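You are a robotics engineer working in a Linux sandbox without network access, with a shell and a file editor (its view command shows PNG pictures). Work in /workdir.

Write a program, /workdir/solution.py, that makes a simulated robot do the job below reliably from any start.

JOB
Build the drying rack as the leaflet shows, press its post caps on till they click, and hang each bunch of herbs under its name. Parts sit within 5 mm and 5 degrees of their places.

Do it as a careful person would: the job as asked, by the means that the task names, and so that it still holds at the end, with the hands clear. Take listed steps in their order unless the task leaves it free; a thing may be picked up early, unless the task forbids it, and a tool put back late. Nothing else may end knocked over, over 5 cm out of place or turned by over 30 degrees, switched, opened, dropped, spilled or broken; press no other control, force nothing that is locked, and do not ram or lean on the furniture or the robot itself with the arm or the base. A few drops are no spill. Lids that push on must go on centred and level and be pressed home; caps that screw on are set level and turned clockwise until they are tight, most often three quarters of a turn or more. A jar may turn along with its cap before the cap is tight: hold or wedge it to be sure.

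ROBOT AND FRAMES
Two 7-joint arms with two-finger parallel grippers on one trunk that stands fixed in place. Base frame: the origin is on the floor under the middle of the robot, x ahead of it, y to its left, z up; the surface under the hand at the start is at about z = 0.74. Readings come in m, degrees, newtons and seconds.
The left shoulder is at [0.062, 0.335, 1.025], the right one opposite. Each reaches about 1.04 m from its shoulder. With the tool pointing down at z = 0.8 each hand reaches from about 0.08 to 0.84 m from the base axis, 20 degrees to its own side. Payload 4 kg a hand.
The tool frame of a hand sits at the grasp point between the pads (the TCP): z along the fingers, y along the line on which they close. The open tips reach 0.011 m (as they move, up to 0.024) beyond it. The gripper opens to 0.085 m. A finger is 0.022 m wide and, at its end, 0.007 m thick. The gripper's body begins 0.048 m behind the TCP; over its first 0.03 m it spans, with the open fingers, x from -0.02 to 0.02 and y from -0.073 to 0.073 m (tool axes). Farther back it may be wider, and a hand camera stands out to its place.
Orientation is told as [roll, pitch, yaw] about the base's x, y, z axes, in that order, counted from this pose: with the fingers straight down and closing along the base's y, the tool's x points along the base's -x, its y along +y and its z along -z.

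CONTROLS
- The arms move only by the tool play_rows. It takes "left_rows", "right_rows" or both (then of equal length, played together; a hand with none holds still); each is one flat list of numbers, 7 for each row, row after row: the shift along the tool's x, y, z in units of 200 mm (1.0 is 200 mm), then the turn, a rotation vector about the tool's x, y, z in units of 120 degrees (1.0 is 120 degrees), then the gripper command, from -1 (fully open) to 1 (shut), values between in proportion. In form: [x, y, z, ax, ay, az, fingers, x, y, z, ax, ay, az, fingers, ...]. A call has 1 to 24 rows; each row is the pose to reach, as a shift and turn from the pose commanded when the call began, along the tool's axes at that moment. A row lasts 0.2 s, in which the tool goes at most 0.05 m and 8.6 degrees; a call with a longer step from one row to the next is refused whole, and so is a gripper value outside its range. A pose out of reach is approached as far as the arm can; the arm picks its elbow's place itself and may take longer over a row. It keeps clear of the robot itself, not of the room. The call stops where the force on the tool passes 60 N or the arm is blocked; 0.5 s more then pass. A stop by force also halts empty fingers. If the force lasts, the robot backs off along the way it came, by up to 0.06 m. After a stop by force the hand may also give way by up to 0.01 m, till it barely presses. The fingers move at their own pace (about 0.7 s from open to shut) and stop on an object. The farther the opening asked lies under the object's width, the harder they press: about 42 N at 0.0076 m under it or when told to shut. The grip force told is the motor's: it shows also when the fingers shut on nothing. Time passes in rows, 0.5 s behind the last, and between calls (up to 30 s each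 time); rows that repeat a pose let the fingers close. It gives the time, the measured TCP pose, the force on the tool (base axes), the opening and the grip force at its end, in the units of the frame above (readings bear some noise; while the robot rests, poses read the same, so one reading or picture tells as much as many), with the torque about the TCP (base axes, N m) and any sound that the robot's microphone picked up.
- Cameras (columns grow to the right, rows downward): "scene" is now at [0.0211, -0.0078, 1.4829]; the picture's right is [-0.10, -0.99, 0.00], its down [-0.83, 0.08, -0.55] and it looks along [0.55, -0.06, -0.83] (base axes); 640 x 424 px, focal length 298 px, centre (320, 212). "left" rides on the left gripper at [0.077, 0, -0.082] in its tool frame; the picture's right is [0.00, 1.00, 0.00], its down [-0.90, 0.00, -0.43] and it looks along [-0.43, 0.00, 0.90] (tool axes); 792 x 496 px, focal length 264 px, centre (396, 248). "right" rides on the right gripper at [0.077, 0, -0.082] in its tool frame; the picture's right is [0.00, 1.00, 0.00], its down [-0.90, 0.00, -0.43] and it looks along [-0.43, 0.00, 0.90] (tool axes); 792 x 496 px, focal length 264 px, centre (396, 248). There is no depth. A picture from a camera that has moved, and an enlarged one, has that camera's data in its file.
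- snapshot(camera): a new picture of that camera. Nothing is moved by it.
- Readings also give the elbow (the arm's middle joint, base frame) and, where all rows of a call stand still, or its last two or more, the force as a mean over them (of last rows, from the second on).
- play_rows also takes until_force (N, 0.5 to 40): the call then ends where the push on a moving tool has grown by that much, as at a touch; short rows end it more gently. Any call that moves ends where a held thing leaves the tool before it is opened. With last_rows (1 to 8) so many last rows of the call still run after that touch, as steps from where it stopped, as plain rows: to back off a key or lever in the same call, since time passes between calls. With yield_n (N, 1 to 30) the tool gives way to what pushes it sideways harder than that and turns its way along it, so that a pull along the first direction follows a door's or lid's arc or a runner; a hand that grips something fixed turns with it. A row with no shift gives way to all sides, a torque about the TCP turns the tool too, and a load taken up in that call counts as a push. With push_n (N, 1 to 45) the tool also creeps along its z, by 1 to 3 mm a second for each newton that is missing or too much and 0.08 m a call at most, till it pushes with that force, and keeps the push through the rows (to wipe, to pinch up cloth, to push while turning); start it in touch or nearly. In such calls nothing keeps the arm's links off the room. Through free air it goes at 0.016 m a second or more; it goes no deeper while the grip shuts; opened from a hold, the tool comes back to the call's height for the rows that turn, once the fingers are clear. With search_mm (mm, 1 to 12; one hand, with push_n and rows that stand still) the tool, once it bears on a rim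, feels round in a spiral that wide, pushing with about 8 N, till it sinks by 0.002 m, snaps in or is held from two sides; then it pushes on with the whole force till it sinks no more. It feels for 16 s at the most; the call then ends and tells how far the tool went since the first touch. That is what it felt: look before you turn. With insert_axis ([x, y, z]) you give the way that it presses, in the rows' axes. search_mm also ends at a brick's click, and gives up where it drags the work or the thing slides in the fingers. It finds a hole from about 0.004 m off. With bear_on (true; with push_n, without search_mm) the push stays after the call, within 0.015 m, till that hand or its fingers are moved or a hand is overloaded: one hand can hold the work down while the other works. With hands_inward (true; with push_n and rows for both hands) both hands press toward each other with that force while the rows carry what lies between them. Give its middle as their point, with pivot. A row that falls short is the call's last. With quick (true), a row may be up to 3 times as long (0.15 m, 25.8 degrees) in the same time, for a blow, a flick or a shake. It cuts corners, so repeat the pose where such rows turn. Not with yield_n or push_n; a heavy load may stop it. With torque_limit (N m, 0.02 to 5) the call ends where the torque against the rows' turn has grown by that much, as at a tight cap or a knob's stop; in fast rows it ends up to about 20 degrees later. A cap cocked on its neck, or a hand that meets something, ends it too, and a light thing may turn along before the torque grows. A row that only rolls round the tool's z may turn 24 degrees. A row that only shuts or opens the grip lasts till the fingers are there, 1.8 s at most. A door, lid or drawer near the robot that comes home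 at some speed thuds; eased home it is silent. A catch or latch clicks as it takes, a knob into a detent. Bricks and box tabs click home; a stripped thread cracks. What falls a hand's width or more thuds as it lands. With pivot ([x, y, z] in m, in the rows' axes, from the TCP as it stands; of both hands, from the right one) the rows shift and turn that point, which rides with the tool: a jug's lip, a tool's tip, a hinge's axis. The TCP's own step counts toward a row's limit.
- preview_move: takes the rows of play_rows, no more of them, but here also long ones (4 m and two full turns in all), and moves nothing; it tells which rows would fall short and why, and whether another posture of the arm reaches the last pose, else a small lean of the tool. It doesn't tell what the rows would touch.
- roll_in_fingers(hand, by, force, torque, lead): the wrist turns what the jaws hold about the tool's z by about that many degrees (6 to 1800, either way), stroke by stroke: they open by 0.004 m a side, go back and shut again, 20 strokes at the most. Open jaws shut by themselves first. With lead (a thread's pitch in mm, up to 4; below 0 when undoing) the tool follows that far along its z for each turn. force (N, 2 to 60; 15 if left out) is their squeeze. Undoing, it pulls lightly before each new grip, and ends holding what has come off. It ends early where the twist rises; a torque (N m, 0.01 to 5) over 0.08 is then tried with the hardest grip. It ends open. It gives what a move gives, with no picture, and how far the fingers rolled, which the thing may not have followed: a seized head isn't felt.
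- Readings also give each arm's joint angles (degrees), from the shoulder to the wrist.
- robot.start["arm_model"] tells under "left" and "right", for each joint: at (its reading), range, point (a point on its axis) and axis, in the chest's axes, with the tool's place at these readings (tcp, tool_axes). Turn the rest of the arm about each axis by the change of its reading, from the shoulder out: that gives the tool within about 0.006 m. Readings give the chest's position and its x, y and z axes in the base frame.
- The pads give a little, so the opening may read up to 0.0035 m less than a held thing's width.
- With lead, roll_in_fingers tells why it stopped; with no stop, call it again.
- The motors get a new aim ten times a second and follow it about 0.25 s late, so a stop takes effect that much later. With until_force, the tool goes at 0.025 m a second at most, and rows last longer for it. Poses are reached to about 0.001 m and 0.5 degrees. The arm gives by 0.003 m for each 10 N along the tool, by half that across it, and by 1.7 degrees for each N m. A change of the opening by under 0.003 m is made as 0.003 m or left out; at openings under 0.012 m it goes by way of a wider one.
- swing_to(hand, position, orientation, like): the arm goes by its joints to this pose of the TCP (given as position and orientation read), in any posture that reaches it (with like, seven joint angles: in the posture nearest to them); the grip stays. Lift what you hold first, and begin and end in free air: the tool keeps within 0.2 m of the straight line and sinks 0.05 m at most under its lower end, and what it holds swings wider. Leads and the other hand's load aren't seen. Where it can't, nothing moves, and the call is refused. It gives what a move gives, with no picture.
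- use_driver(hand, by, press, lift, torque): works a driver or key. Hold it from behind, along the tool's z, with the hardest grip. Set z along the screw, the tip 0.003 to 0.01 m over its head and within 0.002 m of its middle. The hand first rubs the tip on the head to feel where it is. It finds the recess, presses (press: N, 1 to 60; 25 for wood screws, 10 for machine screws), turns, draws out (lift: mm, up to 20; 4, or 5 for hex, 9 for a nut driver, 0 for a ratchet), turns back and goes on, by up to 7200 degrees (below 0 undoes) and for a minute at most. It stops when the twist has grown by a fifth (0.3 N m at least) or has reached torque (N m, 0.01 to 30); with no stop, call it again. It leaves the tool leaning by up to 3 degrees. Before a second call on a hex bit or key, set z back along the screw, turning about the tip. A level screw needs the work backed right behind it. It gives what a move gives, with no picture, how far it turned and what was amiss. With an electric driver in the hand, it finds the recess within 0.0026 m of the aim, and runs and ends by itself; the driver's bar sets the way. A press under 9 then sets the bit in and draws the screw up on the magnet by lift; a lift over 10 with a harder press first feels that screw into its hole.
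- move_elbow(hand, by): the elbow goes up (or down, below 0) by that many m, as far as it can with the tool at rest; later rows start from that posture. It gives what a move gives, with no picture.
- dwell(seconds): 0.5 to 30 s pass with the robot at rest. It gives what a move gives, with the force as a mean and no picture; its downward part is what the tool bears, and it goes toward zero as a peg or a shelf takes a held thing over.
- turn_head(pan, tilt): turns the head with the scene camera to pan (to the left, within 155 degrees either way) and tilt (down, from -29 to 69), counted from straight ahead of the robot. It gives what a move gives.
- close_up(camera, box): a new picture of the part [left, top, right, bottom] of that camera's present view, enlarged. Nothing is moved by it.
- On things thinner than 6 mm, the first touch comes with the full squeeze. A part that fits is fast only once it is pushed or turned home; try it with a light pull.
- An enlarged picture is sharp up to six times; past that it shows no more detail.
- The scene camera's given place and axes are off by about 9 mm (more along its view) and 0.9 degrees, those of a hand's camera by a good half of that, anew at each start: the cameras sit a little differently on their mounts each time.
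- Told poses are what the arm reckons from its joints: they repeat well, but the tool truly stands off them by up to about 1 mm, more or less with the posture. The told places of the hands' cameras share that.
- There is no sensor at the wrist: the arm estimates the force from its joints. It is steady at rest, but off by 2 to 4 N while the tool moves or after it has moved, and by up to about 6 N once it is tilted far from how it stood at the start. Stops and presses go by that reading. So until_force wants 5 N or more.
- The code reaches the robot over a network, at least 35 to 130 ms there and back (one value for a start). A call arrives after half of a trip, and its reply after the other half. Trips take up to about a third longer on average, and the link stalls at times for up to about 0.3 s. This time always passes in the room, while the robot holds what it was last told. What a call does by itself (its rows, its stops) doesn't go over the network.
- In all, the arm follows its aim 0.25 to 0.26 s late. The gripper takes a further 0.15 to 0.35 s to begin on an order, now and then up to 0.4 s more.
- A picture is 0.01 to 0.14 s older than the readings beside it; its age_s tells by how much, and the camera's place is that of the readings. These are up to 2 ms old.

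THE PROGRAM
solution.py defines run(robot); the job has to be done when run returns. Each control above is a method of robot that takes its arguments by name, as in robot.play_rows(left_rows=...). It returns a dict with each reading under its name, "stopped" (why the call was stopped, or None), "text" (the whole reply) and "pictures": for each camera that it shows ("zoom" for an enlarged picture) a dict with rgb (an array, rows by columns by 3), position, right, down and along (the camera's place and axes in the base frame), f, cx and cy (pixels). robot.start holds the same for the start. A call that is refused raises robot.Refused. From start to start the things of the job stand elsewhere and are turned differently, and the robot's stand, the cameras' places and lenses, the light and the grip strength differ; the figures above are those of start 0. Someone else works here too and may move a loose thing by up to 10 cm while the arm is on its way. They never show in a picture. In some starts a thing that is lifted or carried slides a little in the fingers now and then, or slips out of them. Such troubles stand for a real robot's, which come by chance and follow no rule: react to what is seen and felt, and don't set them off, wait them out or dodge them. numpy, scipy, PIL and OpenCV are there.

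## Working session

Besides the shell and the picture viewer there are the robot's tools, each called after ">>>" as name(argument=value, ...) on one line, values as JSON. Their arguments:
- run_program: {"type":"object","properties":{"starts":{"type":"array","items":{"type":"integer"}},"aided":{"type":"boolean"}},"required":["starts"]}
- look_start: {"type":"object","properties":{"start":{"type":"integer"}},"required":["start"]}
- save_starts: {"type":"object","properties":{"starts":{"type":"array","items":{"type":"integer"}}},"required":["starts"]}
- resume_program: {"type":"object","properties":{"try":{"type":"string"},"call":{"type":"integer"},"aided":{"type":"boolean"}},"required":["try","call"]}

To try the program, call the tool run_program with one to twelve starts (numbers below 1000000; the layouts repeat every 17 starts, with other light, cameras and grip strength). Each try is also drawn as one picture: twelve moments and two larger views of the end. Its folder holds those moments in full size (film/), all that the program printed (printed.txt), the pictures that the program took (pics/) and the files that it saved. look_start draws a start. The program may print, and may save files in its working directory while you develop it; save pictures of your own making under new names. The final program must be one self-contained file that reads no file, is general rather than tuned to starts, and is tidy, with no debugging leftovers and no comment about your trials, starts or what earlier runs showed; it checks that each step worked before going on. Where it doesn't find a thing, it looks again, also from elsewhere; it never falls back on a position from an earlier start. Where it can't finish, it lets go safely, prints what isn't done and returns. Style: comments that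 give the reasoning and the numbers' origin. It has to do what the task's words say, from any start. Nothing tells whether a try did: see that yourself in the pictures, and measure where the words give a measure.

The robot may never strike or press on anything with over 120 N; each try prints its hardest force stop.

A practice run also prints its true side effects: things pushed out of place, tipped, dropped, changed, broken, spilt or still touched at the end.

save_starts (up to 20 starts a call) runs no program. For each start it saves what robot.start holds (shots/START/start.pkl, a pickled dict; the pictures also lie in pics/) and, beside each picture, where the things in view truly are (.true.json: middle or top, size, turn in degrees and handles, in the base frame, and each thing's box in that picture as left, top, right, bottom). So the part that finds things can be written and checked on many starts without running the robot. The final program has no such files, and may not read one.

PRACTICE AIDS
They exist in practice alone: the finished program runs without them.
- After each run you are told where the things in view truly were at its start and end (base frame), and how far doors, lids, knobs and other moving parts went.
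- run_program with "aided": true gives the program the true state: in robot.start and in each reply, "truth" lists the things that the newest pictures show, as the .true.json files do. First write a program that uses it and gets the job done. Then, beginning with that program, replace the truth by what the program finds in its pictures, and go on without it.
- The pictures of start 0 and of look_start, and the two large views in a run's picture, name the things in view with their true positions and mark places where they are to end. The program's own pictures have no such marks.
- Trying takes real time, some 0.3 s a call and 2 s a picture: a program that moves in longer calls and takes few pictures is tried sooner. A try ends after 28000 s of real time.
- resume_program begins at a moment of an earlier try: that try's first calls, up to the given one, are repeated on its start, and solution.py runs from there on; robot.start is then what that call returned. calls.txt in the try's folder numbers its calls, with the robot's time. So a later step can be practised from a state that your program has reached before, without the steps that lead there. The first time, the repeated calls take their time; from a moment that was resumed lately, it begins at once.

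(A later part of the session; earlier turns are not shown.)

```bash
cd /workdir && cat src/70_handling.py src/75_site.py src/76_rack.py
```

```text
# ---------------------------------------------------------------- looking about, taking and laying down

class Grasp:
    """A hand's way to take a part: grip is the part's pose in the tool frame, and opening how
    wide the fingers come down."""

    def __init__(self, hand, grip, width, opening, cost):
        self.hand, self.grip, self.width, self.opening, self.cost = hand, grip, width, opening, cost

    def approach(self, T):
        tool = T @ inv(self.grip)
        return [tool @ shift(z=-0.08), tool]


class Handler:
    """Moves the hands about the table, and loose parts with them."""

    def __init__(self, robot):
        self.body = Body(robot)
        self.hands, self.bench, self.surveyed = self.body.hands, Bench(self.body), False

    def free_hands(self):
        return [hand for hand in self.hands if not hand.load]

    def park(self, hand, poses=()):
        """Takes a hand back beside its shoulder, or further out if the other is to pass near by."""
        T = hand.parks[any(np.linalg.norm((U - hand.parks[0])[:2, 3]) < 0.35 for U in poses)]
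        if apart(hand.tool, T)[0] > 0.02:
            hand.travel([T], self.bench.obstacles(arm=hand.other))

    def travel(self, hand, poses):
        """Takes a hand to the first of some poses, with the other one out of its way."""
        try:
            self.park(hand.other, poses)
        except NoWay:
            self.park(hand)
            self.park(hand.other, poses)
        hand.travel(poses, self.bench.obstacles(arm=hand.other))

    # ---- looking

    def viewpoints(self, hand, target, directions, distance, obstacles):
        """The best few poses from which a hand's camera looks at target along one of these
        directions, as (cost, hand, pose). Each direction comes with a cost of its own."""
        options = []
        for direction, cost in sorted(directions, key=lambda d: d[1]):
            if options and min(o[0] for o in options) < cost + 1.5:
                break
            right = unit(np.cross(direction, Z + 0.01 * X))
            eye = pose(target - distance * direction, np.array([right, np.cross(direction, right), direction]).T)
            for roll in (0, 90, 180, 270):
                # The target goes 10 degrees above the picture's middle, clear of the fingers.
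                tool = eye @ turn(Z, roll) @ turn(X, -10) @ inv(hand.camera.on_tool)
                if obstacles.gap(placed(hand.bulk(OPEN), tool))[0] > 0.025:
                    options.append((cost + hand.ease([tool], obstacles), hand, tool))
        return [option for option in options if np.isfinite(option[0])]

    def point_camera(self, viewpoints, alone=False):
        """Goes to the best viewpoint that a way leads to. Returns the camera, or None."""
        for _, hand, tool in sorted(viewpoints, key=lambda option: option[0])[:4]:
            try:
                if alone:
                    self.travel(hand, [tool])
                else:
                    hand.travel([tool], self.bench.obstacles(arm=hand.other))
            except NoWay:
                continue
            if not hand.load and hand.width < OPEN - 0.005:
                hand.fingers(OPEN)
            return hand.camera
        return None

    def visit(self, target, directions, distance):
        """Brings a hand's camera, a free one's if there is one, to look at target along one of these
        directions, the earlier the better. Returns the camera, or None if no hand can."""
        ranked = [(direction, 0.4 * rank) for rank, direction in enumerate(unit(directions))]
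        return self.point_camera([option for hand in self.free_hands() or self.hands
                                  for option in self.viewpoints(hand, target, ranked, distance, self.bench.obstacles())], True)

    def overlook(self, point, distance=0.33):
        """A view from above of the table about a point, or None."""
        out = unit(np.r_[point[:2], 0])
        camera = self.visit(np.r_[point[:2], self.bench.level], [lean * out - Z for lean in (0, 0.3, 0.6, 1.0)], distance)
        return camera and camera.look()

    def survey(self):
        """Finds the table and the kit. Each hand looks twice, turned half round in between, which
        shows up how its camera sits on it."""
        bench = self.bench
        bench.parts.clear()
        self.body.call("turn_head", pan=0, tilt=50)
        lo, hi = bench.sketch(self.body.scene.look())
        views = []
        for ahead, aside, up, attitude in ((0.09, 0.28, 0.33, DOWN), (0.2, 0.25, 0.32, turn(Z, 180) @ DOWN @ turn(Y, 25))):
            for hand in self.hands[::-1]:
                place = shift(lo[0] + ahead, (lo[1] + hi[1]) / 2 + aside * hand.side, TABLE + up)
                hand.travel([place @ attitude], bench.obstacles(arm=hand.other))
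                views.append(hand.camera.look())
        bench.take_stock(views)
        self.recover(views)
        bench.furnish(views)
        self.surveyed = True

    def recover(self, views=()):
        """Looks for the parts that are missing, first where one was last and then all over the table."""
        bench = self.bench
        cells = bench.plan.point(np.argwhere(bench.top))
        lo, hi = cells.min(0), cells.max(0)
        points = [lo + (hi - lo) * (u, v, 0) for u in (0.2, 0.6) for v in (0.15, 0.5, 0.85)]
        if bench.last_seen is not None:
            points = [bench.last_seen] + sorted(points, key=lambda p: np.linalg.norm(p - bench.last_seen))
        views = list(views)
        for point in points:
            if not bench.missing():
                return
            view = self.overlook(point)
            if view:
                views.append(view)
                bench.search(views[-3:], tumbled=True)
        if bench.missing():
            raise Trouble("not found: " + ", ".join(kind.name for kind in bench.missing()))

    # ---- taking

    def grasps(self, part, T, hands, onward=([],), building=False, slide=(), later=0, enough=4):
        """The best few ways to take a part that lies at T and to carry on with it: straight on
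        through the poses slide, or after a free move through any one of the lists in onward."""
        hold, options = HOLDS[part.kind], []
        obstacles = self.bench.obstacles([part], later=later)
        beyond = self.bench.obstacles([part])
        for grip, width, lean in hold.grips(T, self.bench.level):
            cost = hold.awkwardness(grip) if building else (lean / 20) ** 2 if abs(lean) <= 30 else np.inf
            if not np.isfinite(cost):
                continue
            for slack in (6 * MM, 3 * MM):
                grasp = Grasp(None, grip, width, width + 2 * slack, 0)
                gap = obstacles.gap(placed(hand_balls(grasp.opening), straight(grasp.approach(T), 0.01))).min()
                if gap > 3 * MM:
                    break
            if gap < 1 * MM:
                continue
            cost += 2 * max(0, 1 - gap / (8 * MM)) + (slack < 6 * MM) / 2
            before = grasp.approach(T) + [U @ inv(grip) for U in slide]
            for chain in onward:
                tools = [U @ inv(grip) for U in chain]
                loaded = tools or before[1:]
                if beyond.gap(placed(hand_balls(width + 6 * MM), straight(loaded, 0.01))).min() > 1 * MM:
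                    stretches = [hand.chain.stretch(before + tools) for hand in hands]
                    options += [(cost + 20 * max(0, stretch - 0.85), hand, grasp, before, tools, cost)
                                for hand, stretch in zip(hands, stretches) if stretch < 0.99]
        found, takes, failed = [], {}, part.tried if T is part.T else []
        for _, hand, grasp, before, tools, cost in sorted(options, key=lambda option: option[0]):
            if (hand, grasp) not in takes:
                takes[hand, grasp] = hand.ways(before, obstacles)
            first, strain = takes[hand, grasp]
            if len(first):
                second, more = hand.ways(tools, beyond) if tools else (first, strain)
                total = (strain + np.linalg.norm(first - hand.q, axis=1) / 300)[:, None] + more + cdist(first, second) / 150
                if total.size:
                    # What has failed on this part before is tried last.
                    cost += sum(1.5 + 2 * (stride(grip, grasp.grip, 0.01, 5) < 1) for other, grip in failed if other is hand)
                    found.append(Grasp(hand, grasp.grip, grasp.width, grasp.opening, cost + total.min()))
            if len(found) >= enough * (1 + 2 * len(failed)):
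                break
        return sorted(found, key=lambda grasp: grasp.cost)

    def check(self, hand, part):
        """Makes sure from a close picture that a part lies where it should."""
        corners = apply(part.T, part.kind.corners)
        if not self.bench.confirm(part, [hand.camera.look(np.vstack([corners - 0.015, corners + 0.015]))]):
            self.bench.lose(part)
            raise Trouble(f"the {part.kind.name} is not where it lay")

    def take(self, part, grasp, then=None):
        """Shuts the fingers on a part, with a look before and after. then are the tool's poses
        that are to follow; by default the part is lifted."""
        hand, name = grasp.hand, part.kind.name
        part.tried.append((hand, grasp.grip))
        approach = grasp.approach(part.T)
        self.travel(hand, approach + (then or [shift(z=0.05) @ approach[-1]]))
        hand.fingers(grasp.opening)
        self.check(hand, part)
        # The grip that was planned, but level and at the right height for the part as it now lies.
        grip = min((g for g, _, _ in HOLDS[part.kind].grips(part.T, self.bench.level)), key=lambda g: stride(g, grasp.grip, 0.01, 10))
        tool = part.T @ inv(grip)
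        try:
            hand.follow([tool @ shift(z=-0.045), tool @ shift(z=-0.035)], 0.02)
            if hand.feel(tool[:3, 3] - hand.tool[:3, 3], 9, 3.5 * MM):
                raise Trouble(f"the fingers met something on their way to the {name}")
            hand.hone(tool, tolerance=0.6 * MM)
            hand.fingers(grasp.width - 8 * MM)  # that far under its width gives the full squeeze
            note("took", name, hand.width / MM, float(hand.read("finger_force")), hand.read("wrist_force"))  # dev
            if not -5 * MM < hand.width - grasp.width < 3 * MM:
                raise Trouble(f"the fingers missed the {name}")
            self.check(hand, part)
        except Trouble:
            hand.fingers(max(grasp.opening, hand.width + 6 * MM) if hand.opening < grasp.opening else grasp.opening)
            hand.go(tool @ shift(z=-0.08))
            if part in self.bench.parts:
                self.check(hand, part)
            raise
        hand.load, hand.grip, hand.gripped = part, inv(hand.tool) @ part.T, hand.width
        if then is None:
            hand.go(shift(z=0.05) @ hand.tool, 0.015)

    # ---- laying down

    def free_places(self, part, keep_off):
        """Poses in which a part can lie well clear of the others and of the cells keep_off,
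        those nearest to the robot's easy reach first."""
        bench, kind = self.bench, part.kind
        taken = ~bench.top | bench.covered(bench.resting([part]), 0) | keep_off
        room = (distance_transform_edt(~taken) * bench.plan.cell).astype(np.float32)
        rest = pose(-part.middle * (1, 1, 0) - bench.level * Z) @ part.T
        places = []
        for yaw in range(0, 360, 30):
            T = turn(Z, yaw) @ rest
            least = cv2.erode(room, centred(kind, bench.plan.cell).outline(kind, T).astype(np.uint8))[::6, ::6]
            for index in np.argwhere(least > 12 * MM):
                p = bench.plan.point(6 * index, bench.level)
                cost = np.linalg.norm((p - part.middle) * (1, 1, 0)) + abs(p[0] - 0.5) + 10 * max(0, 0.03 - least[tuple(index)])
                places.append((cost, pose(p) @ T))
        return [T for _, T in sorted(places, key=lambda place: place[0])]

    def put_down(self, hand, T):
        part = hand.load
        tool = T @ inv(hand.grip)
        self.travel(hand, [shift(z=0.05) @ tool, tool])
        hand.go(shift(z=0.015) @ tool, 0.015)
        hand.feel(-0.0155 * Z, 6)
        hand.let_go()
        part.T, part.tried, part.fittings = T, [], 0
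        self.check(hand, part)

    def lay_aside(self, part, onward, later, keep_off=False):
        """Moves a part to a free place from which it can be built in by way of onward, once
        that many of the rack's seats are filled."""
        holder = next((hand for hand in self.hands if hand.load is part), None)
        obstacles, tried, best = self.bench.obstacles(), [], (np.inf, None, None)
        for T in self.free_places(part, keep_off):
            if any(stride(T, U, 0.06, 20) < 1 for U in tried):
                continue
            tried.append(T)
            down, grasp = [shift(z=0.05) @ T, T], None
            if holder:
                tools = [U @ inv(holder.grip) for U in down]
                clear = obstacles.gap(placed(hand_balls(holder.width + 0.01), tools)).min() > 4 * MM
                cost = holder.ease(tools, obstacles) if clear else np.inf
            else:
                grasp = next(iter(self.grasps(part, part.T, self.free_hands(), [down], enough=2)), None)
                cost = grasp.cost if grasp else np.inf
            if cost < best[0]:
                again = self.grasps(part, T, self.hands, onward, True, later=later, enough=2)
                if again and cost + again[0].cost < best[0]:
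                    best = cost + again[0].cost, T, grasp
            # Moves that cost about 2 each are easy ones; the longer the search, the less choosy.
            if best[0] < 4.5 + len(tried) / 15 or len(tried) > 200:
                break
        cost, T, grasp = best
        if T is not None:
            note("aside", part.kind.name, len(tried), cost, apply(T, part.kind.middle))  # dev
            if grasp:
                self.take(part, grasp)
            return self.put_down(holder or grasp.hand, T)
        raise NoWay(f"there is no place to lay the {part.kind.name} aside")


# ---------------------------------------------------------------- where the rack is built

FACING = -90  # the heading of the rack's x when its front faces the robot


def unfitness(x, y, yaw, shoulders, margin):
    """How far a place of the base is from being fit for building, in metres; 0 if it is. With
    its fingers down a hand gets a screen over the posts up to 0.7 m from its shoulder, and with
    them level it needs 0.5 m of room before the pegs."""
    reach = np.max([np.hypot(x - s[0], y - s[1]) for s in shoulders], axis=0)
    return (np.maximum(0, reach - 0.7 + margin) + np.maximum(0, 0.5 + margin - x)
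            + np.maximum(0, np.radians(np.abs(wrap(yaw - FACING)) - 15) * 0.3 + 2 * margin))


def slide_path(bench, base, shoulders):
    """Poses along which the base can slide to a fit place, over as little as may be of the other
    parts. It is the cheapest way through a lattice of places (9 mm) and headings (5 degrees)."""
    (x, y), yaw = base.T[:2, 3], heading(base.T[:, 0])
    plan, every = bench.plan, 3
    # Costs per cell covered: the rail is soon lifted, other parts are best given a wide berth.
    loose = [p for p in bench.resting([base]) if p.kind is not RAIL]
    costs = 50.0 * ~bench.top + bench.covered(loose, 4 * MM) + 0.005 * bench.covered(loose, 0.018)
    costs += 0.002 * bench.covered(bench.resting(loose + [base]), 6 * MM)
    touch = bench.covered(loose, 4 * MM) * 1.0
    swing = wrap(FACING - yaw)
    yaws = yaw + 5 * np.arange(np.floor(min(swing, 0) / 5) - 3, np.ceil(max(swing, 0) / 5) + 4)
    start = np.rint(plan.index((x, y))).astype(int)
    rows, columns = (np.unique(np.clip(s + every * np.arange(*span), s % every, n - 1 - (n - 1 - s) % every))
                     for s, span, n in zip(start, ((-42, 10), (-24, 25)), plan.shape))
    stamps = [centred(BASE, plan.cell).outline(BASE, turn(Z, a)).astype(np.float32) for a in yaws]
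    cost, touch = (np.array([cv2.filter2D(m, -1, stamp)[np.ix_(rows, columns)] for stamp in stamps]) for m in (costs, touch))
    cost += 1 + 30 * (touch > 0.5)
    nodes = np.arange(cost.size).reshape(cost.shape)
    tails, heads, lengths = [], [], []
    for step in itertools.product((-1, 0, 1), repeat=3):
        if step > (0, 0, 0):
            a, b = (nodes[tuple(slice(max(0, s * d), n + min(0, s * d)) for d, n in zip(step, nodes.shape))].ravel() for s in (1, -1))
            tails, heads = tails + [a], heads + [b]
            lengths.append(np.linalg.norm(step) * (cost.flat[a] + cost.flat[b]) / 2)
    graph = csr_matrix((np.concatenate(lengths), (np.concatenate(tails), np.concatenate(heads))), shape=(cost.size,) * 2)
    first = nodes[np.abs(yaws - yaw).argmin(), np.searchsorted(rows, start[0]), np.searchsorted(columns, start[1])]
    total, before = dijkstra(graph, False, first, True)
    grid = np.meshgrid(yaws, x + (rows - start[0]) * plan.cell, y + (columns - start[1]) * plan.cell, indexing="ij")
    node = np.argmin(total + 5 * cost.ravel() + 1e5 * unfitness(grid[1], grid[2], grid[0], shoulders, 0.018).ravel())
    way = [node]
    while way[-1] != first:
        way.append(before[way[-1]])
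    way = np.array([g.flat[way[::-1]] for g in grid]).T
    way[1:-1] = (way[:-2] + way[1:-1] + way[2:]) / 3
    return [shift(px, py, base.T[2, 3]) @ turn(Z, a) for a, px, py in way]


class Rack:
    """The base with what has been built on it."""

    def __init__(self, bench):
        self.bench, self.seats = bench, leaflet()

    @property
    def base(self):
        return self.bench.of(BASE)[0]

    @property
    def T(self):
        return self.base.T

    def built(self):
        return [p for p in self.bench.parts if p.seat]

    def open_seats(self):
        return [seat for seat in self.seats if seat not in [p.seat for p in self.bench.parts]]

    def stands_at(self, T):
        self.base.T = T
        for part in self.built():
            part.T = T @ part.seat.T
        self.reserve(T)

    def reserve(self, T):
        """Marks the room of a finished rack at T, with 8 mm to spare since it shifts a little."""
        self.bench.reserved = [(seat.kind.bulk + [[-8 * MM], [8 * MM]], T @ seat.T) for seat in self.seats]

    def ways_in(self, seat, site=None):
        """For each way round that a part fits its seat, its poses from 40 mm before the joint."""
        site = self.T if site is None else site
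        return [[site @ T @ turned for T in (seat.before(seat.depth + 0.04), seat.before(0), seat.T)] for turned in seat.turns]

    def seats_for(self, part):
        """The seats that a loose part may still take."""
        if part.kind is not BUNCH:
            return [seat for seat in self.open_seats() if seat.kind is part.kind]
        # Each label has its herb's colour. Pairing all six at once cancels how much paler the labels are.
        bunches, weights = self.bench.of(BUNCH), (0.7, 1, 2)
        unlike = cdist(np.array([b.colour for b in bunches]) * weights, self.bench.of(RAIL)[0].colour * weights, "sqeuclidean")
        return [self.seats[-6:][linear_sum_assignment(unlike)[1][bunches.index(part)]]]

    def shapes_besides(self, kinds=(BASE, POST, SCREEN, RAIL)):
        """All that may hide these kinds of its parts."""
        return self.bench.shapes([p for p in [self.base] + self.built() if p.kind in kinds])

    def guess(self, T, mm, kinds=(BASE, POST, SCREEN, RAIL), about=None):
        """The guess that it stands level within some mm of T, going by the edges of these kinds
        of parts. With points given in about, only the edges within 70 mm of them count."""
        pieces = [(p.kind.shape, p.seat.T if p.seat else np.eye(4)) for p in [self.base] + self.built() if p.kind in kinds]
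        T = pose(T[:3, 3]) @ turn(Z, heading(T[:, 0]))
        sigma = spread((mm, mm, 0.8), (0.15, 0.15, mm / 3))
        if about is None:
            return Guess(Shape.joined(pieces), T, sigma, T)
        return Guess(Shape.joined(pieces), T, sigma, T @ pose(about.mean(0)), lambda points: cdist(points, about).min(1) < 0.07)

    def find(self, view):
        """Its pose in a view, or None: first near where it was, then up to 0.12 m from there. The bare
        base matches by up to 0.6 when it has moved along its length, so it has to match better."""
        others, tries = self.shapes_besides() + self.bench.carried(), []
        sure = 0.55 if self.built() else 0.72
        for reach, yaws, enough in ((0, (0,), sure), (0.02, (-5, 0, 5), sure), (0.12, (-16, -8, 0, 8, 16), 0.5)):
            steps = np.arange(-reach, reach + MM, 0.02)
            for x, y, yaw in itertools.product(steps, steps, yaws):
                tries.append(self.guess(shift(x, y) @ self.T @ turn(Z, yaw), 6.0))
                fit(tries[-1:], [view], others)
            best = self.guess(max(tries, key=lambda guess: guess.score).T, 1.5)
            fit([best], [view], others)
            note("rack", reach, best.share, best.shown, untwist(inv(self.T) @ best.T) / spread(1, 1))  # dev
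            show([view], [best], others)  # dev
            if best.share > enough and best.shown > 40:
                return best.T
        return None
```

```bash
cd /workdir && cat src/78_fitting.py src/80_build.py; cat dev/build.py
```

```text
# ---------------------------------------------------------------- putting a part into its seat

class Astray(Trouble):
    """The rack is not where it stood."""


class Fitting:
    """A held part on its way into its seat, turned one of the ways that it fits.

    The rack slides on the table at about 4 N, less than the arm can feel, and a part may turn in
    the fingers. So every step is judged from pictures that show the part and the rack together,
    in which the cameras' errors cancel. watcher is the other hand's camera, looking on from the side."""

    def __init__(self, rack, hand, seat, turned):
        self.rack, self.hand, self.seat, self.turned, self.part = rack, hand, seat, turned, hand.load
        self.tips = apply(inv(seat.before(seat.depth) @ turned), seat.joints)  # where the part meets the rack
        self.watcher, self.drift = None, None  # drift corrects the watcher's place in its present posture

    @property
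    def way(self):
        return self.rack.T[:3, :3] @ self.seat.way

    def tool(self, short):
        """The hand's pose with the part that far short of home."""
        return self.rack.T @ self.seat.before(short) @ self.turned @ inv(self.hand.grip)

    def course(self):
        return [self.tool(self.seat.depth + 0.04), self.tool(0), shift(z=-self.seat.drop) @ self.tool(0)]

    def offsets(self, short=0.0):
        """From each tip to where it belongs with the part that far short of home."""
        return apply(self.tool(short) @ self.hand.grip, self.tips) - apply(self.hand.tool @ self.hand.grip, self.tips)

    @property
    def short(self):
        return np.max(self.offsets() @ self.way)

    def clear(self):
        """Whether the hand stays off the rack and the other parts with the grip as it is."""
        balls = placed(hand_balls(self.hand.width + 6 * MM), straight(self.course(), 0.01))
        return self.rack.bench.obstacles().gap(balls).min() > 0

    def ease(self):
        """What it costs the arm to go this way in; infinite if it can't."""
        return self.hand.ease(self.course(), self.rack.bench.obstacles()) if self.clear() else np.inf

    # ---- measuring

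    def views(self, T):
        """Both cameras' views of the joints and of the part at T."""
        centres = np.vstack([apply(self.rack.T, self.seat.joints), apply(T, self.tips), apply(T @ inv(self.hand.grip), 0.015 * Z)])
        points = (centres[:, None] + 0.04 * np.vstack([np.eye(3), -np.eye(3)])).reshape(-1, 3)
        return [camera.look(points) for camera in (self.hand.camera, self.watcher) if camera]

    def joint(self, T, mm):
        """The guess for the rack. Its parts have play, so only those at the joint count."""
        return self.rack.guess(T, mm, self.seat.hosts, self.seat.joints)

    def fitted(self, views, part, rack):
        """Fits these guesses, and returns them with the watcher's."""
        eye = Guess(None, np.eye(4), spread(1.0, 0.15), np.eye(4)) if self.drift is None else Guess(None, self.drift, spread(0.3, 0.03), np.eye(4))
        fit([part, rack], [copy.copy(view) for view in views], self.rack.shapes_besides(self.seat.hosts), {self.watcher: eye})
        return part, rack, eye

    def measure(self, mm, pushed=0.0):
        """Finds the grip and the rack anew. The rack's place is known to some mm, unless it has
        been pushed along."""
        hand = self.hand
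        joints = self.seat.joints  # dev
        views = self.views(hand.tool @ hand.grip)
        pads = hand.tool @ shift(z=0.015)
        roll = 4.0 if self.part.kind is BUNCH else 0.7  # its round neck rolls between the pads

        def held(T, slid, turned):
            return Guess(self.part.kind.shape, T, spread((slid, 0.6, slid), (roll, turned, 0.7)), pads)

        def better(a, b):
            return a.score > b.score + 1 + 0.1 * abs(b.score)

        was = hand.tool @ hand.grip
        best = self.fitted(views, held(was, 0.8, 1.0), self.joint(self.rack.T, mm))
        # The pads fix a part's place across them; along them it may have slid and turned.
        slips = [turn(Y, angle) for angle in (0, 5, -5, 10, -10, 15, -15, 20, -20)] + [pose(s * 6 * MM * axis) for s in (-1, 1) for axis in (X, Z)]
        for slip in slips:
            other = self.fitted(views, held(pads @ slip @ inv(pads) @ was, 2.0, 2.5), self.joint(best[1].T, mm))
            best = other if better(other[0], best[0]) else best
        for moved in np.arange(0, pushed + 4 * MM, 5 * MM):
            other = self.fitted(views, held(best[0].T, 0.8, 1.0), self.joint(pose(moved * self.way) @ self.rack.T, 4.0))
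            best = other if better(other[1], best[1]) else best
        part, rack, eye = self.fitted(views, held(best[0].T, 0.8, 1.0), self.joint(best[1].T, 1.0))
        note("measure", len(views), part.share, rack.share, rack.shown, untwist(inv(pads) @ part.T @ inv(was) @ pads) / spread(1, 1),  # dev
             untwist(inv(self.rack.T @ pose(joints.mean(0))) @ rack.T @ pose(joints.mean(0))) / spread(1, 1), untwist(eye.T)[:3] / MM)  # dev
        show(views, [part, rack], self.rack.shapes_besides(self.seat.hosts), self.watcher, eye)  # dev
        if part.share < 0.35:
            raise Trouble(f"the {self.part.kind.name} can't be made out in the fingers")
        hand.grip, self.drift = inv(hand.tool) @ part.T, eye.T
        if rack.share > 0.35:
            self.rack.stands_at(rack.T)
        elif rack.shown > 15 or self.short < self.seat.depth + 0.025:  # further off, the joint may be out of view
            raise Astray("the rack is not where it stood")

    # ---- moving

    def hone(self, short):
        self.hand.hone(self.tool(short), apply(self.hand.grip, self.tips))

    def aim(self):
        """Brings the part to 4 mm before the joint, in line with it."""
        depth = self.seat.depth
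        self.measure(2.0)
        for gap in (0.012, 0.004, 0.004):
            if not self.clear():
                raise Trouble(f"the {self.part.kind.name} sits too askew in the fingers")
            self.hone(depth + gap)
            self.measure(0.7)
            note("aim", gap / MM, self.offsets(depth + gap).ravel() / MM)  # dev
            if np.linalg.norm(self.offsets(depth + gap), axis=1).max() < 1 * MM:
                break
        self.hone(depth + 0.004)

    def push(self, short):
        """Pushes on till the part is that far short of home. A stop after some progress may be
        mere friction. The long way down the posts goes faster."""
        for _ in range(5):
            before = self.short
            far = before - short > 0.06
            move = self.offsets(short + 0.01 * far).mean(0) @ self.way * self.way
            stopped = self.hand.feel(move, 7, 5 * MM if far else 1.5 * MM)
            if (not stopped and not far) or before - self.short < 2.5 * MM:
                break
        note("pushed", short / MM, self.short / MM, self.hand.read("wrist_force"))  # dev

    def reach(self, short, slack):
        """Pushes and looks till the part is within slack of that far from home, and tells whether
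        it got there. Pushing 2 mm further takes up the play of the posts."""
        for _ in range(3):
            before = self.short
            self.push(short - 2 * MM)
            self.measure(0.7, pushed=(before - self.short) * (self.way[2] > -0.5))
            note("reach", short / MM, self.short / MM, self.offsets().ravel() / MM)  # dev
            if self.short < short + slack:
                return True
            if self.short > min(before - 1 * MM, self.seat.depth - 2 * MM):
                break
        return False

    def click(self):
        """Presses a cap down ever harder, and tells whether it clicked. The arm gives by 12 mm at 40 N."""
        self.hand.body.clicked = False
        for force in (20, 30, 40):
            self.hand.feel((self.short + 0.016) * self.way, force, 1 * MM)
            self.measure(0.7)
            note("press", force, self.short / MM, self.hand.read("wrist_force"), self.hand.body.clicked)  # dev
            if self.hand.body.clicked:
                break
        return self.hand.body.clicked

    def insert(self):
        """Tries once to get the part home, and tells whether it is. The first push is short, so
        that a miss shifts the rack by less than a centimetre."""
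        self.aim()
        entered = self.reach(self.seat.depth - self.seat.entry, 3 * MM)
        if not entered and self.part.kind is POST:  # its foot has 0.4 mm of room, finer than one camera can tell
            self.hand.grope(self.way)
            self.measure(1.5)
            note("groped", self.short / MM, self.offsets().ravel() / MM)  # dev
            entered = self.short < self.seat.depth - 5 * MM
        if not entered:
            return False
        return self.click() if self.part.kind is CAP else self.reach(0, self.seat.slack)

    def withdraw(self):
        """Draws the part straight back to 15 mm before the joint."""
        self.hand.go(pose(min(0, self.offsets(self.seat.depth + 0.015).mean(0) @ self.way) * self.way) @ self.hand.tool, 0.006)

    def release(self):
        if self.seat.drop:
            self.hand.go(shift(z=-self.seat.drop) @ self.hand.tool, 0.004)
        self.hand.let_go()

    def holds(self):
        """Whether the part has stayed in its seat without the hand."""
        home = self.seat.T @ self.turned
        views = self.views(self.rack.T @ home)
        self.rack.bench.parts.remove(self.part)  # so that it doesn't hide itself
        part, rack, eye = self.fitted(views, self.seat.guess(self.rack.T @ home), self.joint(self.rack.T, 1.5))
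        note("holds", self.seat.name, part.share, rack.share, untwist(inv(rack.T @ home) @ part.T) / spread(1, 1))  # dev
        show(views, [part, rack], self.rack.shapes_besides(self.seat.hosts), self.watcher, eye)  # dev
        self.rack.bench.parts.append(self.part)
        return True


# ---------------------------------------------------------------- building

class Builder(Handler):
    """Does the leaflet's steps."""

    def __init__(self, robot):
        super().__init__(robot)
        self.rack = Rack(self.bench)

    def set_aside(self, part, site=None, keep_off=False):
        seats = self.rack.seats_for(part)
        self.lay_aside(part, self.rack.ways_in(seats[0], site), self.rack.seats.index(seats[-1]), keep_off)

    def free_both(self):
        for hand in self.hands:
            if hand.load:
                self.set_aside(hand.load)

    # ---- the base

    def find_front(self):
        """Looks for the pale lettering on the long side of the base that faces the robot more."""
        base = self.rack.base
        if base.T[:3, 1] @ base.middle < 0:
            base.T = base.T @ turn(Z, 180)
        for _ in range(2):
            camera = self.visit(apply(base.T, (0, -0.055, 0.009)), [base.T[:3, 1] - steep * Z for steep in (1, 1.7, 2.5)], 0.2)
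            if camera:
                x, z = np.meshgrid(np.arange(-45, 45, 0.5), np.arange(4, 15, 0.5))
                points = apply(base.T, np.column_stack([x.ravel(), np.full(x.size, -55), z.ravel()]) * MM)
                light = colours([camera.look(points)], points, self.bench.shapes([base]))[:, 0]
                if np.isfinite(light).mean() > 0.4:
                    contrast = np.ptp(np.nanpercentile(light, (30, 95)))
                    note("lettering", contrast)  # dev
                    base.T, base.checked = base.T @ turn(Z, 0 if contrast > 0.4 else 180), True
                    return
            base.T = base.T @ turn(Z, 180)
        raise Trouble("neither long side of the base can be seen")

    def place_base(self):
        """Slides the base to where both arms can build on it, with its front to the robot."""
        shoulders = [hand.chain.shoulder for hand in self.hands]
        for _ in range(12):
            base = self.rack.base
            if not base.checked:
                self.find_front()
            if unfitness(*base.T[:2, 3], heading(base.T[:, 0]), shoulders, 0) == 0:
                return self.rack.stands_at(base.T)
            path = slide_path(self.bench, base, shoulders)
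            swept = np.any([self.bench.plan.outline(BASE, T, 2 * MM) for T in straight(path, 0.01, 3)], axis=0)
            in_way = [p for p in self.bench.resting([base]) if (self.bench.covered([p], 0) & swept).any()]
            note("path", len(path), path[-1][:2, 3], heading(path[-1][:, 0]), [p.kind.name for p in in_way])  # dev
            if in_way:
                self.clear_away(min(in_way, key=lambda p: p.kind is RAIL), path[-1], swept)
            else:
                self.slide(base, path)
        raise Trouble("the base does not get to its place")

    def clear_away(self, part, site, swept):
        """Takes a part out of the base's way. The long rail seldom has a place to go before the
        posts are off the table, so one hand keeps it till then."""
        self.rack.reserve(site)
        if part.kind is not RAIL:
            return self.set_aside(part, site, swept)
        grasps = self.grasps(part, part.T, self.hands[:1]) or self.grasps(part, part.T, self.hands[1:])
        if not grasps:
            raise Trouble("no hand can take the rail")
        self.take(part, grasps[0])

    def slide(self, base, path):
        """Draws the base along as much of the path as one grip allows. It is too heavy to be
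        lifted by one end."""
        for share in (1, 0.7, 0.45, 0.25):
            stretch = [shift(z=1 * MM) @ T for T in path[:max(2, round(share * len(path)))]]
            grasps = self.grasps(base, base.T, self.free_hands(), slide=stretch)
            if grasps:
                break
        else:
            if len(self.free_hands()) == 2:
                raise Trouble("no hand can slide the base")
            return self.free_both()
        hand, planned = grasps[0].hand, base.T
        self.take(base, grasps[0], [T @ inv(grasps[0].grip) for T in stretch])
        try:
            if apart(planned, base.T)[0] < 5 * MM:
                hand.follow([T @ inv(hand.grip) for T in stretch + [shift(z=-1 * MM) @ stretch[-1]]], 0.008, 2.0)
        finally:
            hand.let_go()
        base.tried.clear()
        self.find_rack()

    def find_rack(self):
        """Looks at the rack from before and above."""
        target = apply(self.rack.T, (0, 0, 0.08 if self.rack.built() else 0))
        out = unit(target * (1, 1, 0))
        for slopes_down in ((1.0, 1.7, 0.6), (3.0, 0.4)):
            camera = self.visit(target, [out - steep * Z for steep in slopes_down], 0.33)
            T = camera and self.rack.find(camera.look())
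            if T is not None:
                return self.rack.stands_at(T)
        if not self.rack.built():
            self.bench.lose(self.rack.base)
        raise Trouble("the rack can't be found")

    def make_room(self):
        """Moves the parts that no hand could get at once the rack stands beside them."""
        for part in self.bench.resting([self.rack.base]):
            if not self.grasps(part, part.T, self.hands, later=self.rack.seats.index(self.rack.seats_for(part)[-1]), enough=1):
                self.set_aside(part)

    # ---- building a part in

    def watch(self, fitting):
        """Brings the other hand's camera to a side view of the joint, if that hand is free and
        can get there. A held part slips in the plane of the pads, which is best seen face on;
        30 degrees off that, the holes show too."""
        hand, seat = fitting.hand, fitting.seat
        steps = hand.chain.trace(hand.q, straight(fitting.course() + [fitting.tool(0) @ shift(z=-0.07)]))[0][:, 0]
        obstacles = self.bench.obstacles(balls=hand.balls(steps[::2]).reshape(-1, 4))
        joints = apply(self.rack.T, seat.joints - 5 * MM * seat.way)
        holder = placed(hand_balls(hand.width), fitting.tool(seat.depth))[0]
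        options = []
        for azimuth, steep in itertools.product(range(0, 360, 15), (0.2, 0.5, 0.9)):
            direction = unit(turn(Z, azimuth)[:3, 0] - steep * Z)
            eye = joints.mean(0) - 0.27 * direction
            covered = behind(holder, joints, eye).any() or any(
                hidden(shape.boxes, apply(inv(T), joints), apply(inv(T), eye)).any() for shape, T in self.bench.shapes())
            if not covered and direction @ fitting.way > 0.1:
                off = np.degrees(np.arccos(abs(direction @ hand.tool[:3, 1])))
                options.append((direction, ((off - 30) / 20) ** 2))
        if not hand.other.load and options:
            fitting.watcher = self.point_camera(self.viewpoints(hand.other, joints.mean(0), options, 0.27, obstacles))
        note("watch", len(options), fitting.watcher and (inv(self.rack.T) @ fitting.watcher.place())[:3, 2])  # dev

    def build_in(self, fitting):
        hand, seat = fitting.hand, fitting.seat
        self.travel(hand, fitting.course())
        self.watch(fitting)
        T = fitting.watcher and self.rack.find(fitting.watcher.look())
        if T is not None and stride(self.rack.T, T, 0.008, 3) > 1:
            self.rack.stands_at(T)
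            raise Trouble("the rack has been moved")
        for _ in range(4):
            try:
                home = fitting.insert()
            except Trouble:
                if not hand.emptied:
                    fitting.withdraw()
                raise
            if home:
                break
            fitting.withdraw()
        else:
            raise Trouble(f"{seat.name} won't go home")
        fitting.release()
        if not fitting.holds():
            self.bench.lose(fitting.part)
            raise Trouble(f"{seat.name} did not stay in its place")
        fitting.part.seat = seat
        self.rack.stands_at(self.rack.T)

    def fill(self, seat):
        """Takes the next step towards filling a seat: builds in a part that is held for it, or
        takes the handiest one, or first lays one where it can be taken the right way."""
        for hand in self.hands:
            if hand.load and seat in self.rack.seats_for(hand.load):
                if hand.other.load:
                    with suppress(NoWay):  # its camera is wanted, but it can be done without
                        return self.set_aside(hand.other.load)
                fitting = min((Fitting(self.rack, hand, seat, turned) for turned in seat.turns), key=Fitting.ease)
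                hand.load.fittings += 1
                if hand.load.fittings <= 2 and np.isfinite(fitting.ease()):
                    return self.build_in(fitting)
                return self.set_aside(hand.load)
        if seat.kind is not POST:
            self.free_both()
        parts = [p for p in self.bench.resting() if not p.seat and seat in self.rack.seats_for(p)]
        options = [(grasp, part) for part in parts
                   for grasp in self.grasps(part, part.T, self.free_hands(), self.rack.ways_in(seat), True)[:1]]
        grasp, part = min(options, key=lambda option: option[0].cost, default=(None, parts[0]))
        if grasp and len(part.tried) < 3:
            note("fill", seat.name, grasp.hand.name, grasp.cost, part.middle)  # dev
            self.take(part, grasp)
        elif len(self.free_hands()) < 2:
            self.free_both()
        else:
            self.set_aside(part)

    def advance(self):
        """Does whatever comes next, going by how things stand."""
        for hand in self.hands:
            if hand.emptied:
                part, hand.load = hand.load, None
                part.T = hand.tool @ hand.grip
                self.bench.lose(part)
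        if not self.surveyed:
            self.survey()
        self.recover()
        if not self.rack.built() and not any(hand.load and hand.load.kind is POST for hand in self.hands):
            self.place_base()
            self.make_room()
        try:
            self.fill(self.rack.open_seats()[0])
        except Astray:
            self.find_rack()
            raise

    def inspect(self):
        """Looks the finished rack over from the front."""
        target, back = apply(self.rack.T, (0, 0, 0.16)), self.rack.T[:3, 1]
        camera = self.visit(target, [back - steep * Z for steep in (0.4, 0.7, 0.2)], 0.3)
        if camera:
            view = camera.look(apply(self.rack.T, list(itertools.product((-0.17, 0.17), (-0.06, 0.06), (0, 0.3)))))
            T = self.rack.find(view)
            self.rack.stands_at(T)
            guesses = []
            for part in self.rack.built():
                guess = part.seat.guess(part.T)
                fit([guess], [view], self.bench.shapes([part]))
                guesses.append(guess)
                note("inspect", part.seat.name, guess.share, guess.score, untwist(inv(part.T) @ guess.T) / spread(1, 1))  # dev
            show([view], guesses)  # dev

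    def work(self):
        """Fills the seats one by one. After a mishap the next step starts from what is then seen."""
        steps, mishap = Counter(), None
        while self.rack.open_seats():
            checkpoint(self)  # dev
            steps[self.rack.open_seats()[0]] += 1
            if max(steps.values()) > 16:  # a seat takes two steps if all goes well
                raise Trouble(mishap or "the parts can't be taken the right way round")
            try:
                self.advance()
                if not self.rack.open_seats():
                    self.inspect()
            except Trouble as trouble:
                note("TROUBLE", trouble)  # dev
                mishap = str(trouble)

    def stand_down(self):
        """Lays down whatever the hands hold, and takes them clear of the rack."""
        for hand in self.hands:
            with suppress(Trouble):
                if hand.load:
                    self.lay_aside(hand.load, ([],), 0)
            with suppress(Trouble):
                if hand.load:  # no free place is in reach, so it goes down where it is
                    hand.feel((self.bench.level - hand.tool[2, 3]) * Z, 6, 4 * MM)
                    hand.let_go()
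        for hand in self.hands + self.hands[:1]:  # the first may have to wait for the second
            with suppress(Trouble):
                self.park(hand)


def run(robot):
    builder = Builder(robot)
    try:
        builder.work()
        print("The rack is built and the herbs are hung.")
    except Trouble as trouble:
        print(f"Gave up: {trouble}. Not done: " + ", ".join(seat.name for seat in builder.rack.open_seats()) + ".")
    builder.stand_down()
"""build.py clean | dev [stop=N] [resume=runs/X/state_N.pkl] [extra.py]"""
import sys,glob,re,os
src=''.join(open(f).read() for f in sorted(glob.glob('/workdir/src/[0-9]*.py')))
if sys.argv[1]=='clean':
    src=''.join(l for l in src.splitlines(True) if not l.rstrip().endswith('# dev')).rstrip()+'\n'
    assert 'note(' not in src and 'checkpoint' not in src
else:
    cfg={}
    for f in sys.argv[2:]:
        if f.startswith('stop='): cfg['stop']=int(f[5:])
        elif f.startswith('troubles='): cfg['troubles']=int(f[9:])
        elif f.startswith('resume='): cfg['resume']=os.path.abspath(f[7:]); assert os.path.exists(cfg['resume'])
        else: src+='\n\n'+open(f).read()
    src+=f'\n\n_CFG={cfg}\n'+open('/workdir/dev/state.py').read()+open('/workdir/dev/tail.py').read()
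compile(src,'solution.py','exec')
open('/workdir/solution.py','w').write(src); print(len(src.splitlines()),'lines')
```

```bash
cd /workdir && cat dev/tail.py dev/state.py dev/ed.py dev/f.sh; cat dev/t_st.py; ls runs | tail -15; ls runs/018_start2 | grep -v fit_ | head -40; nproc; free -g
```

```text
import time as _tm, traceback as _tb, json as _js
np.set_printoptions(suppress=True,precision=2,linewidth=200)
_L=[]; _S={'t':0,'pics':0,'base':0}; _F=open('notes.txt','w')
def note(*a):
    print(f'[{len(_L)+_S["base"]} {_S["t"]:.0f}s]',*[round(float(x),2) if isinstance(x,(float,np.floating)) else x for x in a],file=_F,flush=True)
    if a[0]=='TROUBLE':
        _S['troubles']=_S.get('troubles',0)+1
        if _S['troubles']>_CFG.get('troubles',5): raise _Stop()
class _Stop(Exception): pass
def checkpoint(b):
    n=len(_L)+_S['base']; dump_state(b,f'state_{n}.pkl'); note('CHECKPOINT',len(b.rack.built()))
    if _CFG.get('stop') is not None and len(b.rack.built())>=_CFG['stop'] and b.bench.reserved: raise _Stop()
def _light(r):
    r=dict(r); r['pictures']={k:{a:b for a,b in p.items() if a!='rgb'} for k,p in r.get('pictures',{}).items()}; return r
class _Proxy:
    def __init__(s,robot): s._r=robot; s.start=robot.start; s.Refused=robot.Refused
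    def __getattr__(s,name):
        def f(**kw):
            try: r=getattr(s._r,name)(**kw)
            except s.Refused as e:
                _L.append((name,kw,dict(refused=str(e)))); note('REFUSED',e); raise
            _S['t']=r.get('time',_S['t']); _S['pics']+=bool(r.get('pictures'))
            _L.append((name,kw,_light(r)))
            odd=[l for l in r.get('text','').split('\n') if not l.startswith(('left_','right_','time','chest','head pan','left joints','right joints','taken','stopped in row')) and 'cx and cy' not in l] if 'time' in r else []
            if r.get('stopped') and 'as much as was asked' not in str(r['stopped']): odd.append(str(r['stopped']))
            if odd: note('REPLY',' | '.join(odd)[:300])
            return r
        return f
_run=run
def run(robot):
    t0=_tm.time(); c0=_tm.process_time(); P=_Proxy(robot)
    try:
        if _CFG.get('resume'):
            b=load_state(_CFG['resume'],P); _S['base']=int(_CFG['resume'].split('_')[-1][:-4]); b.work(); b.stand_down()
        else: _run(P)
    except _Stop: pass
    except Exception: print(_tb.format_exc()[-150:]); note(_tb.format_exc())
    finally:
        _pk.dump((_light(robot.start),_L),open('log.pkl','wb'))
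        print('real',round(_tm.time()-t0),'cpu',round(_tm.process_time()-c0),'calls',len(_L),_S)
def _overlay(v,items,others=()):
    im=np.clip(255*(v.smooth[:,:,::-1]/255)**0.8,0,255).astype(np.uint8).copy()
    for s,T,keep in items:
        e=Edges(v,s,T,1.5*MM,[o[:2] for o in items if o[1] is not T]+list(others),keep)
        if not len(e.uv): continue
        p,w=e.nearest(0*e.step,0.35*MM)
        for uv,ww in zip(e.uv,w): cv2.circle(im,tuple(int(round(c*16)) for c in uv),16,(0,255,0) if ww>.25 else (0,0,255),-1,cv2.LINE_AA,4)
    return im
def show(views,guesses,others=(),watcher=None,eye=None):
    t=_tm.process_time(); ims=[]
    for v in views:
        v=copy.copy(v)
        if v.camera is watcher: v.T=v.T@eye.T
        ims.append(_overlay(v,[(g.shape,g.T,g.keep) for g in guesses],others))
    cv2.imwrite(f'fit_{len(_L)+_S["base"]:04d}.jpg',np.hstack(ims),[cv2.IMWRITE_JPEG_QUALITY,88])
import pickle as _pk, io as _io, types as _ty, os as _os
def _get(name): return globals()[name]
def _none(): return None
class _P(_pk.Pickler):
    def persistent_id(s,o):
        if isinstance(o,Kind): return ('g',o.name.upper())
        if isinstance(o,type) and globals().get(o.__name__) is o and o.__module__==Kind.__module__: return ('g',o.__name__)
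        if isinstance(o,_ty.FunctionType) and o.__module__==Kind.__module__: return ('n',)
        if type(o).__name__ in('_Proxy','Replay'): return ('r',)
class _U(_pk.Unpickler):
    def persistent_load(s,p): return globals()[p[1]] if p[0]=='g' else s.robot if p[0]=='r' else None
def dump_state(b,f):
    for c in [b.body.scene]+[h.camera for h in b.hands]: c.first.smooth=None
    b.body.reading={k:v for k,v in b.body.reading.items() if k!='pictures'}
    _P(open(f,'wb')).dump(b)
def load_state(f,robot=None):
    u=_U(open(f,'rb')); u.robot=robot; b=u.load()
    new=leaflet()
    if not hasattr(b,'rack'): b.rack=Rack(b.bench); del b.seats
    b.body.clicked=False; vars(b).setdefault('surveyed',True)
    for p in b.bench.parts:
        if p.seat: p.seat=[s for s in new if s.name==p.seat.name][0]
        for k,v in vars(Part(p.kind,p.T)).items(): vars(p).setdefault(k,v)
    for o,fresh in ((b.bench,Bench(b.body)),(b.rack,Rack(b.bench))):
        for k,v in vars(fresh).items(): vars(o).setdefault(k,v)
    b.rack.seats=new
    for h in b.hands:
        if not hasattr(h,'parks'):
            h.parks=[shift(x,y*h.side,z)@turn(Z,180+yaw*h.side)@DOWN for x,y,z,yaw in ((0.32,0.52,1.08,45),(0.1,0.72,1.12,80))]
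            h.parked=Obstacles([],np.concatenate([h.limbs(h.chain.postures(h.parks[1])[0])],axis=1)[0])
    return b
def sub(f,a,b):
    f='/workdir/src/'+f
    s=open(f).read(); assert s.count(a)==1,(f,a,s.count(a)); open(f,'w').write(s.replace(a,b))
def cut(f,a,b,new):
    f='/workdir/src/'+f; s=open(f).read(); assert s.count(a)==1,(a,s.count(a)); i=s.index(a); j=s.index(b,i) if b else len(s); open(f,'w').write(s[:i]+new+s[j:])
f () 
{ 
    awk -v a=$2 -v b=$3 '{n=substr($1,2)+0} n>=a && n<=b' runs/$1/notes.txt | grep -vE ' rows |CHECKPOINT' | sed -E 's/ +/ /g; s/\[ /[/g' | cut -c1-${4:-150}
}
exec(open('/workdir/dev/replay.py').read())
from truth import truth1
ims=[]
import io,contextlib
for d in [f'/workdir/runs/010_start{a}' for a in sys.argv[1:]]:
    body,V=all_views(d); b=Bench(body); t=time.time()
    lo,hi=b.sketch(V[0]); print(d,lo,hi)
    for h in body.hands: h.camera.mount=np.eye(4)
    b.take_stock(V[1:5]); b.furnish(V[1:5]); print('time',round(time.time()-t,1),'level',round(b.level,4),'missing',[k.name for k in b.missing()])
    tr=truth1(int(d.split('start')[1]))
    err=[]
    for p in b.parts:
        c=[t for t in tr if p.kind.name in t['name']]
        if c:
            t=min(c,key=lambda t:np.linalg.norm(np.array(t['centre'])-p.middle)); err.append(f"{p.kind.name[:3]}{np.round((p.middle-t['centre'])/MM,1)}")
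    print('maxerr',[e for e in err if max(abs(float(x)) for x in e[4:-1].split())>2.5])
    ims+=[overlay(v,b.shapes()) for v in V[3:5]]
    th=b.things(V[1:5]); im=np.dstack([th,b.top*0.4,b.covered(b.parts,0)*1.0])[::-1,::-1]*255; ims.append(cv2.resize(im.astype(np.uint8),None,fx=1.7,fy=1.7))
    pickle.dump([(p.kind.name,p.T,p.colour) for p in b.parts],open(d+'/parts.pkl','wb'))
mont(ims,'/workdir/pics/m.png',3,0.8,1)
013_start0
014_start0
015_start0
016_start0
016_start1
016_start7
016_start9
017_start0
017_start1
017_start7
017_start9
018_start1
018_start2
018_start3
018_start4
calls.txt
film
film.png
log.pkl
notes.txt
pics
printed.txt
solution.py
state_0.pkl
state_54.pkl
2
               total        used        free      shared  buff/cache   available
Mem:               3           0           3           0           0           3
Swap:              0           0           0
```

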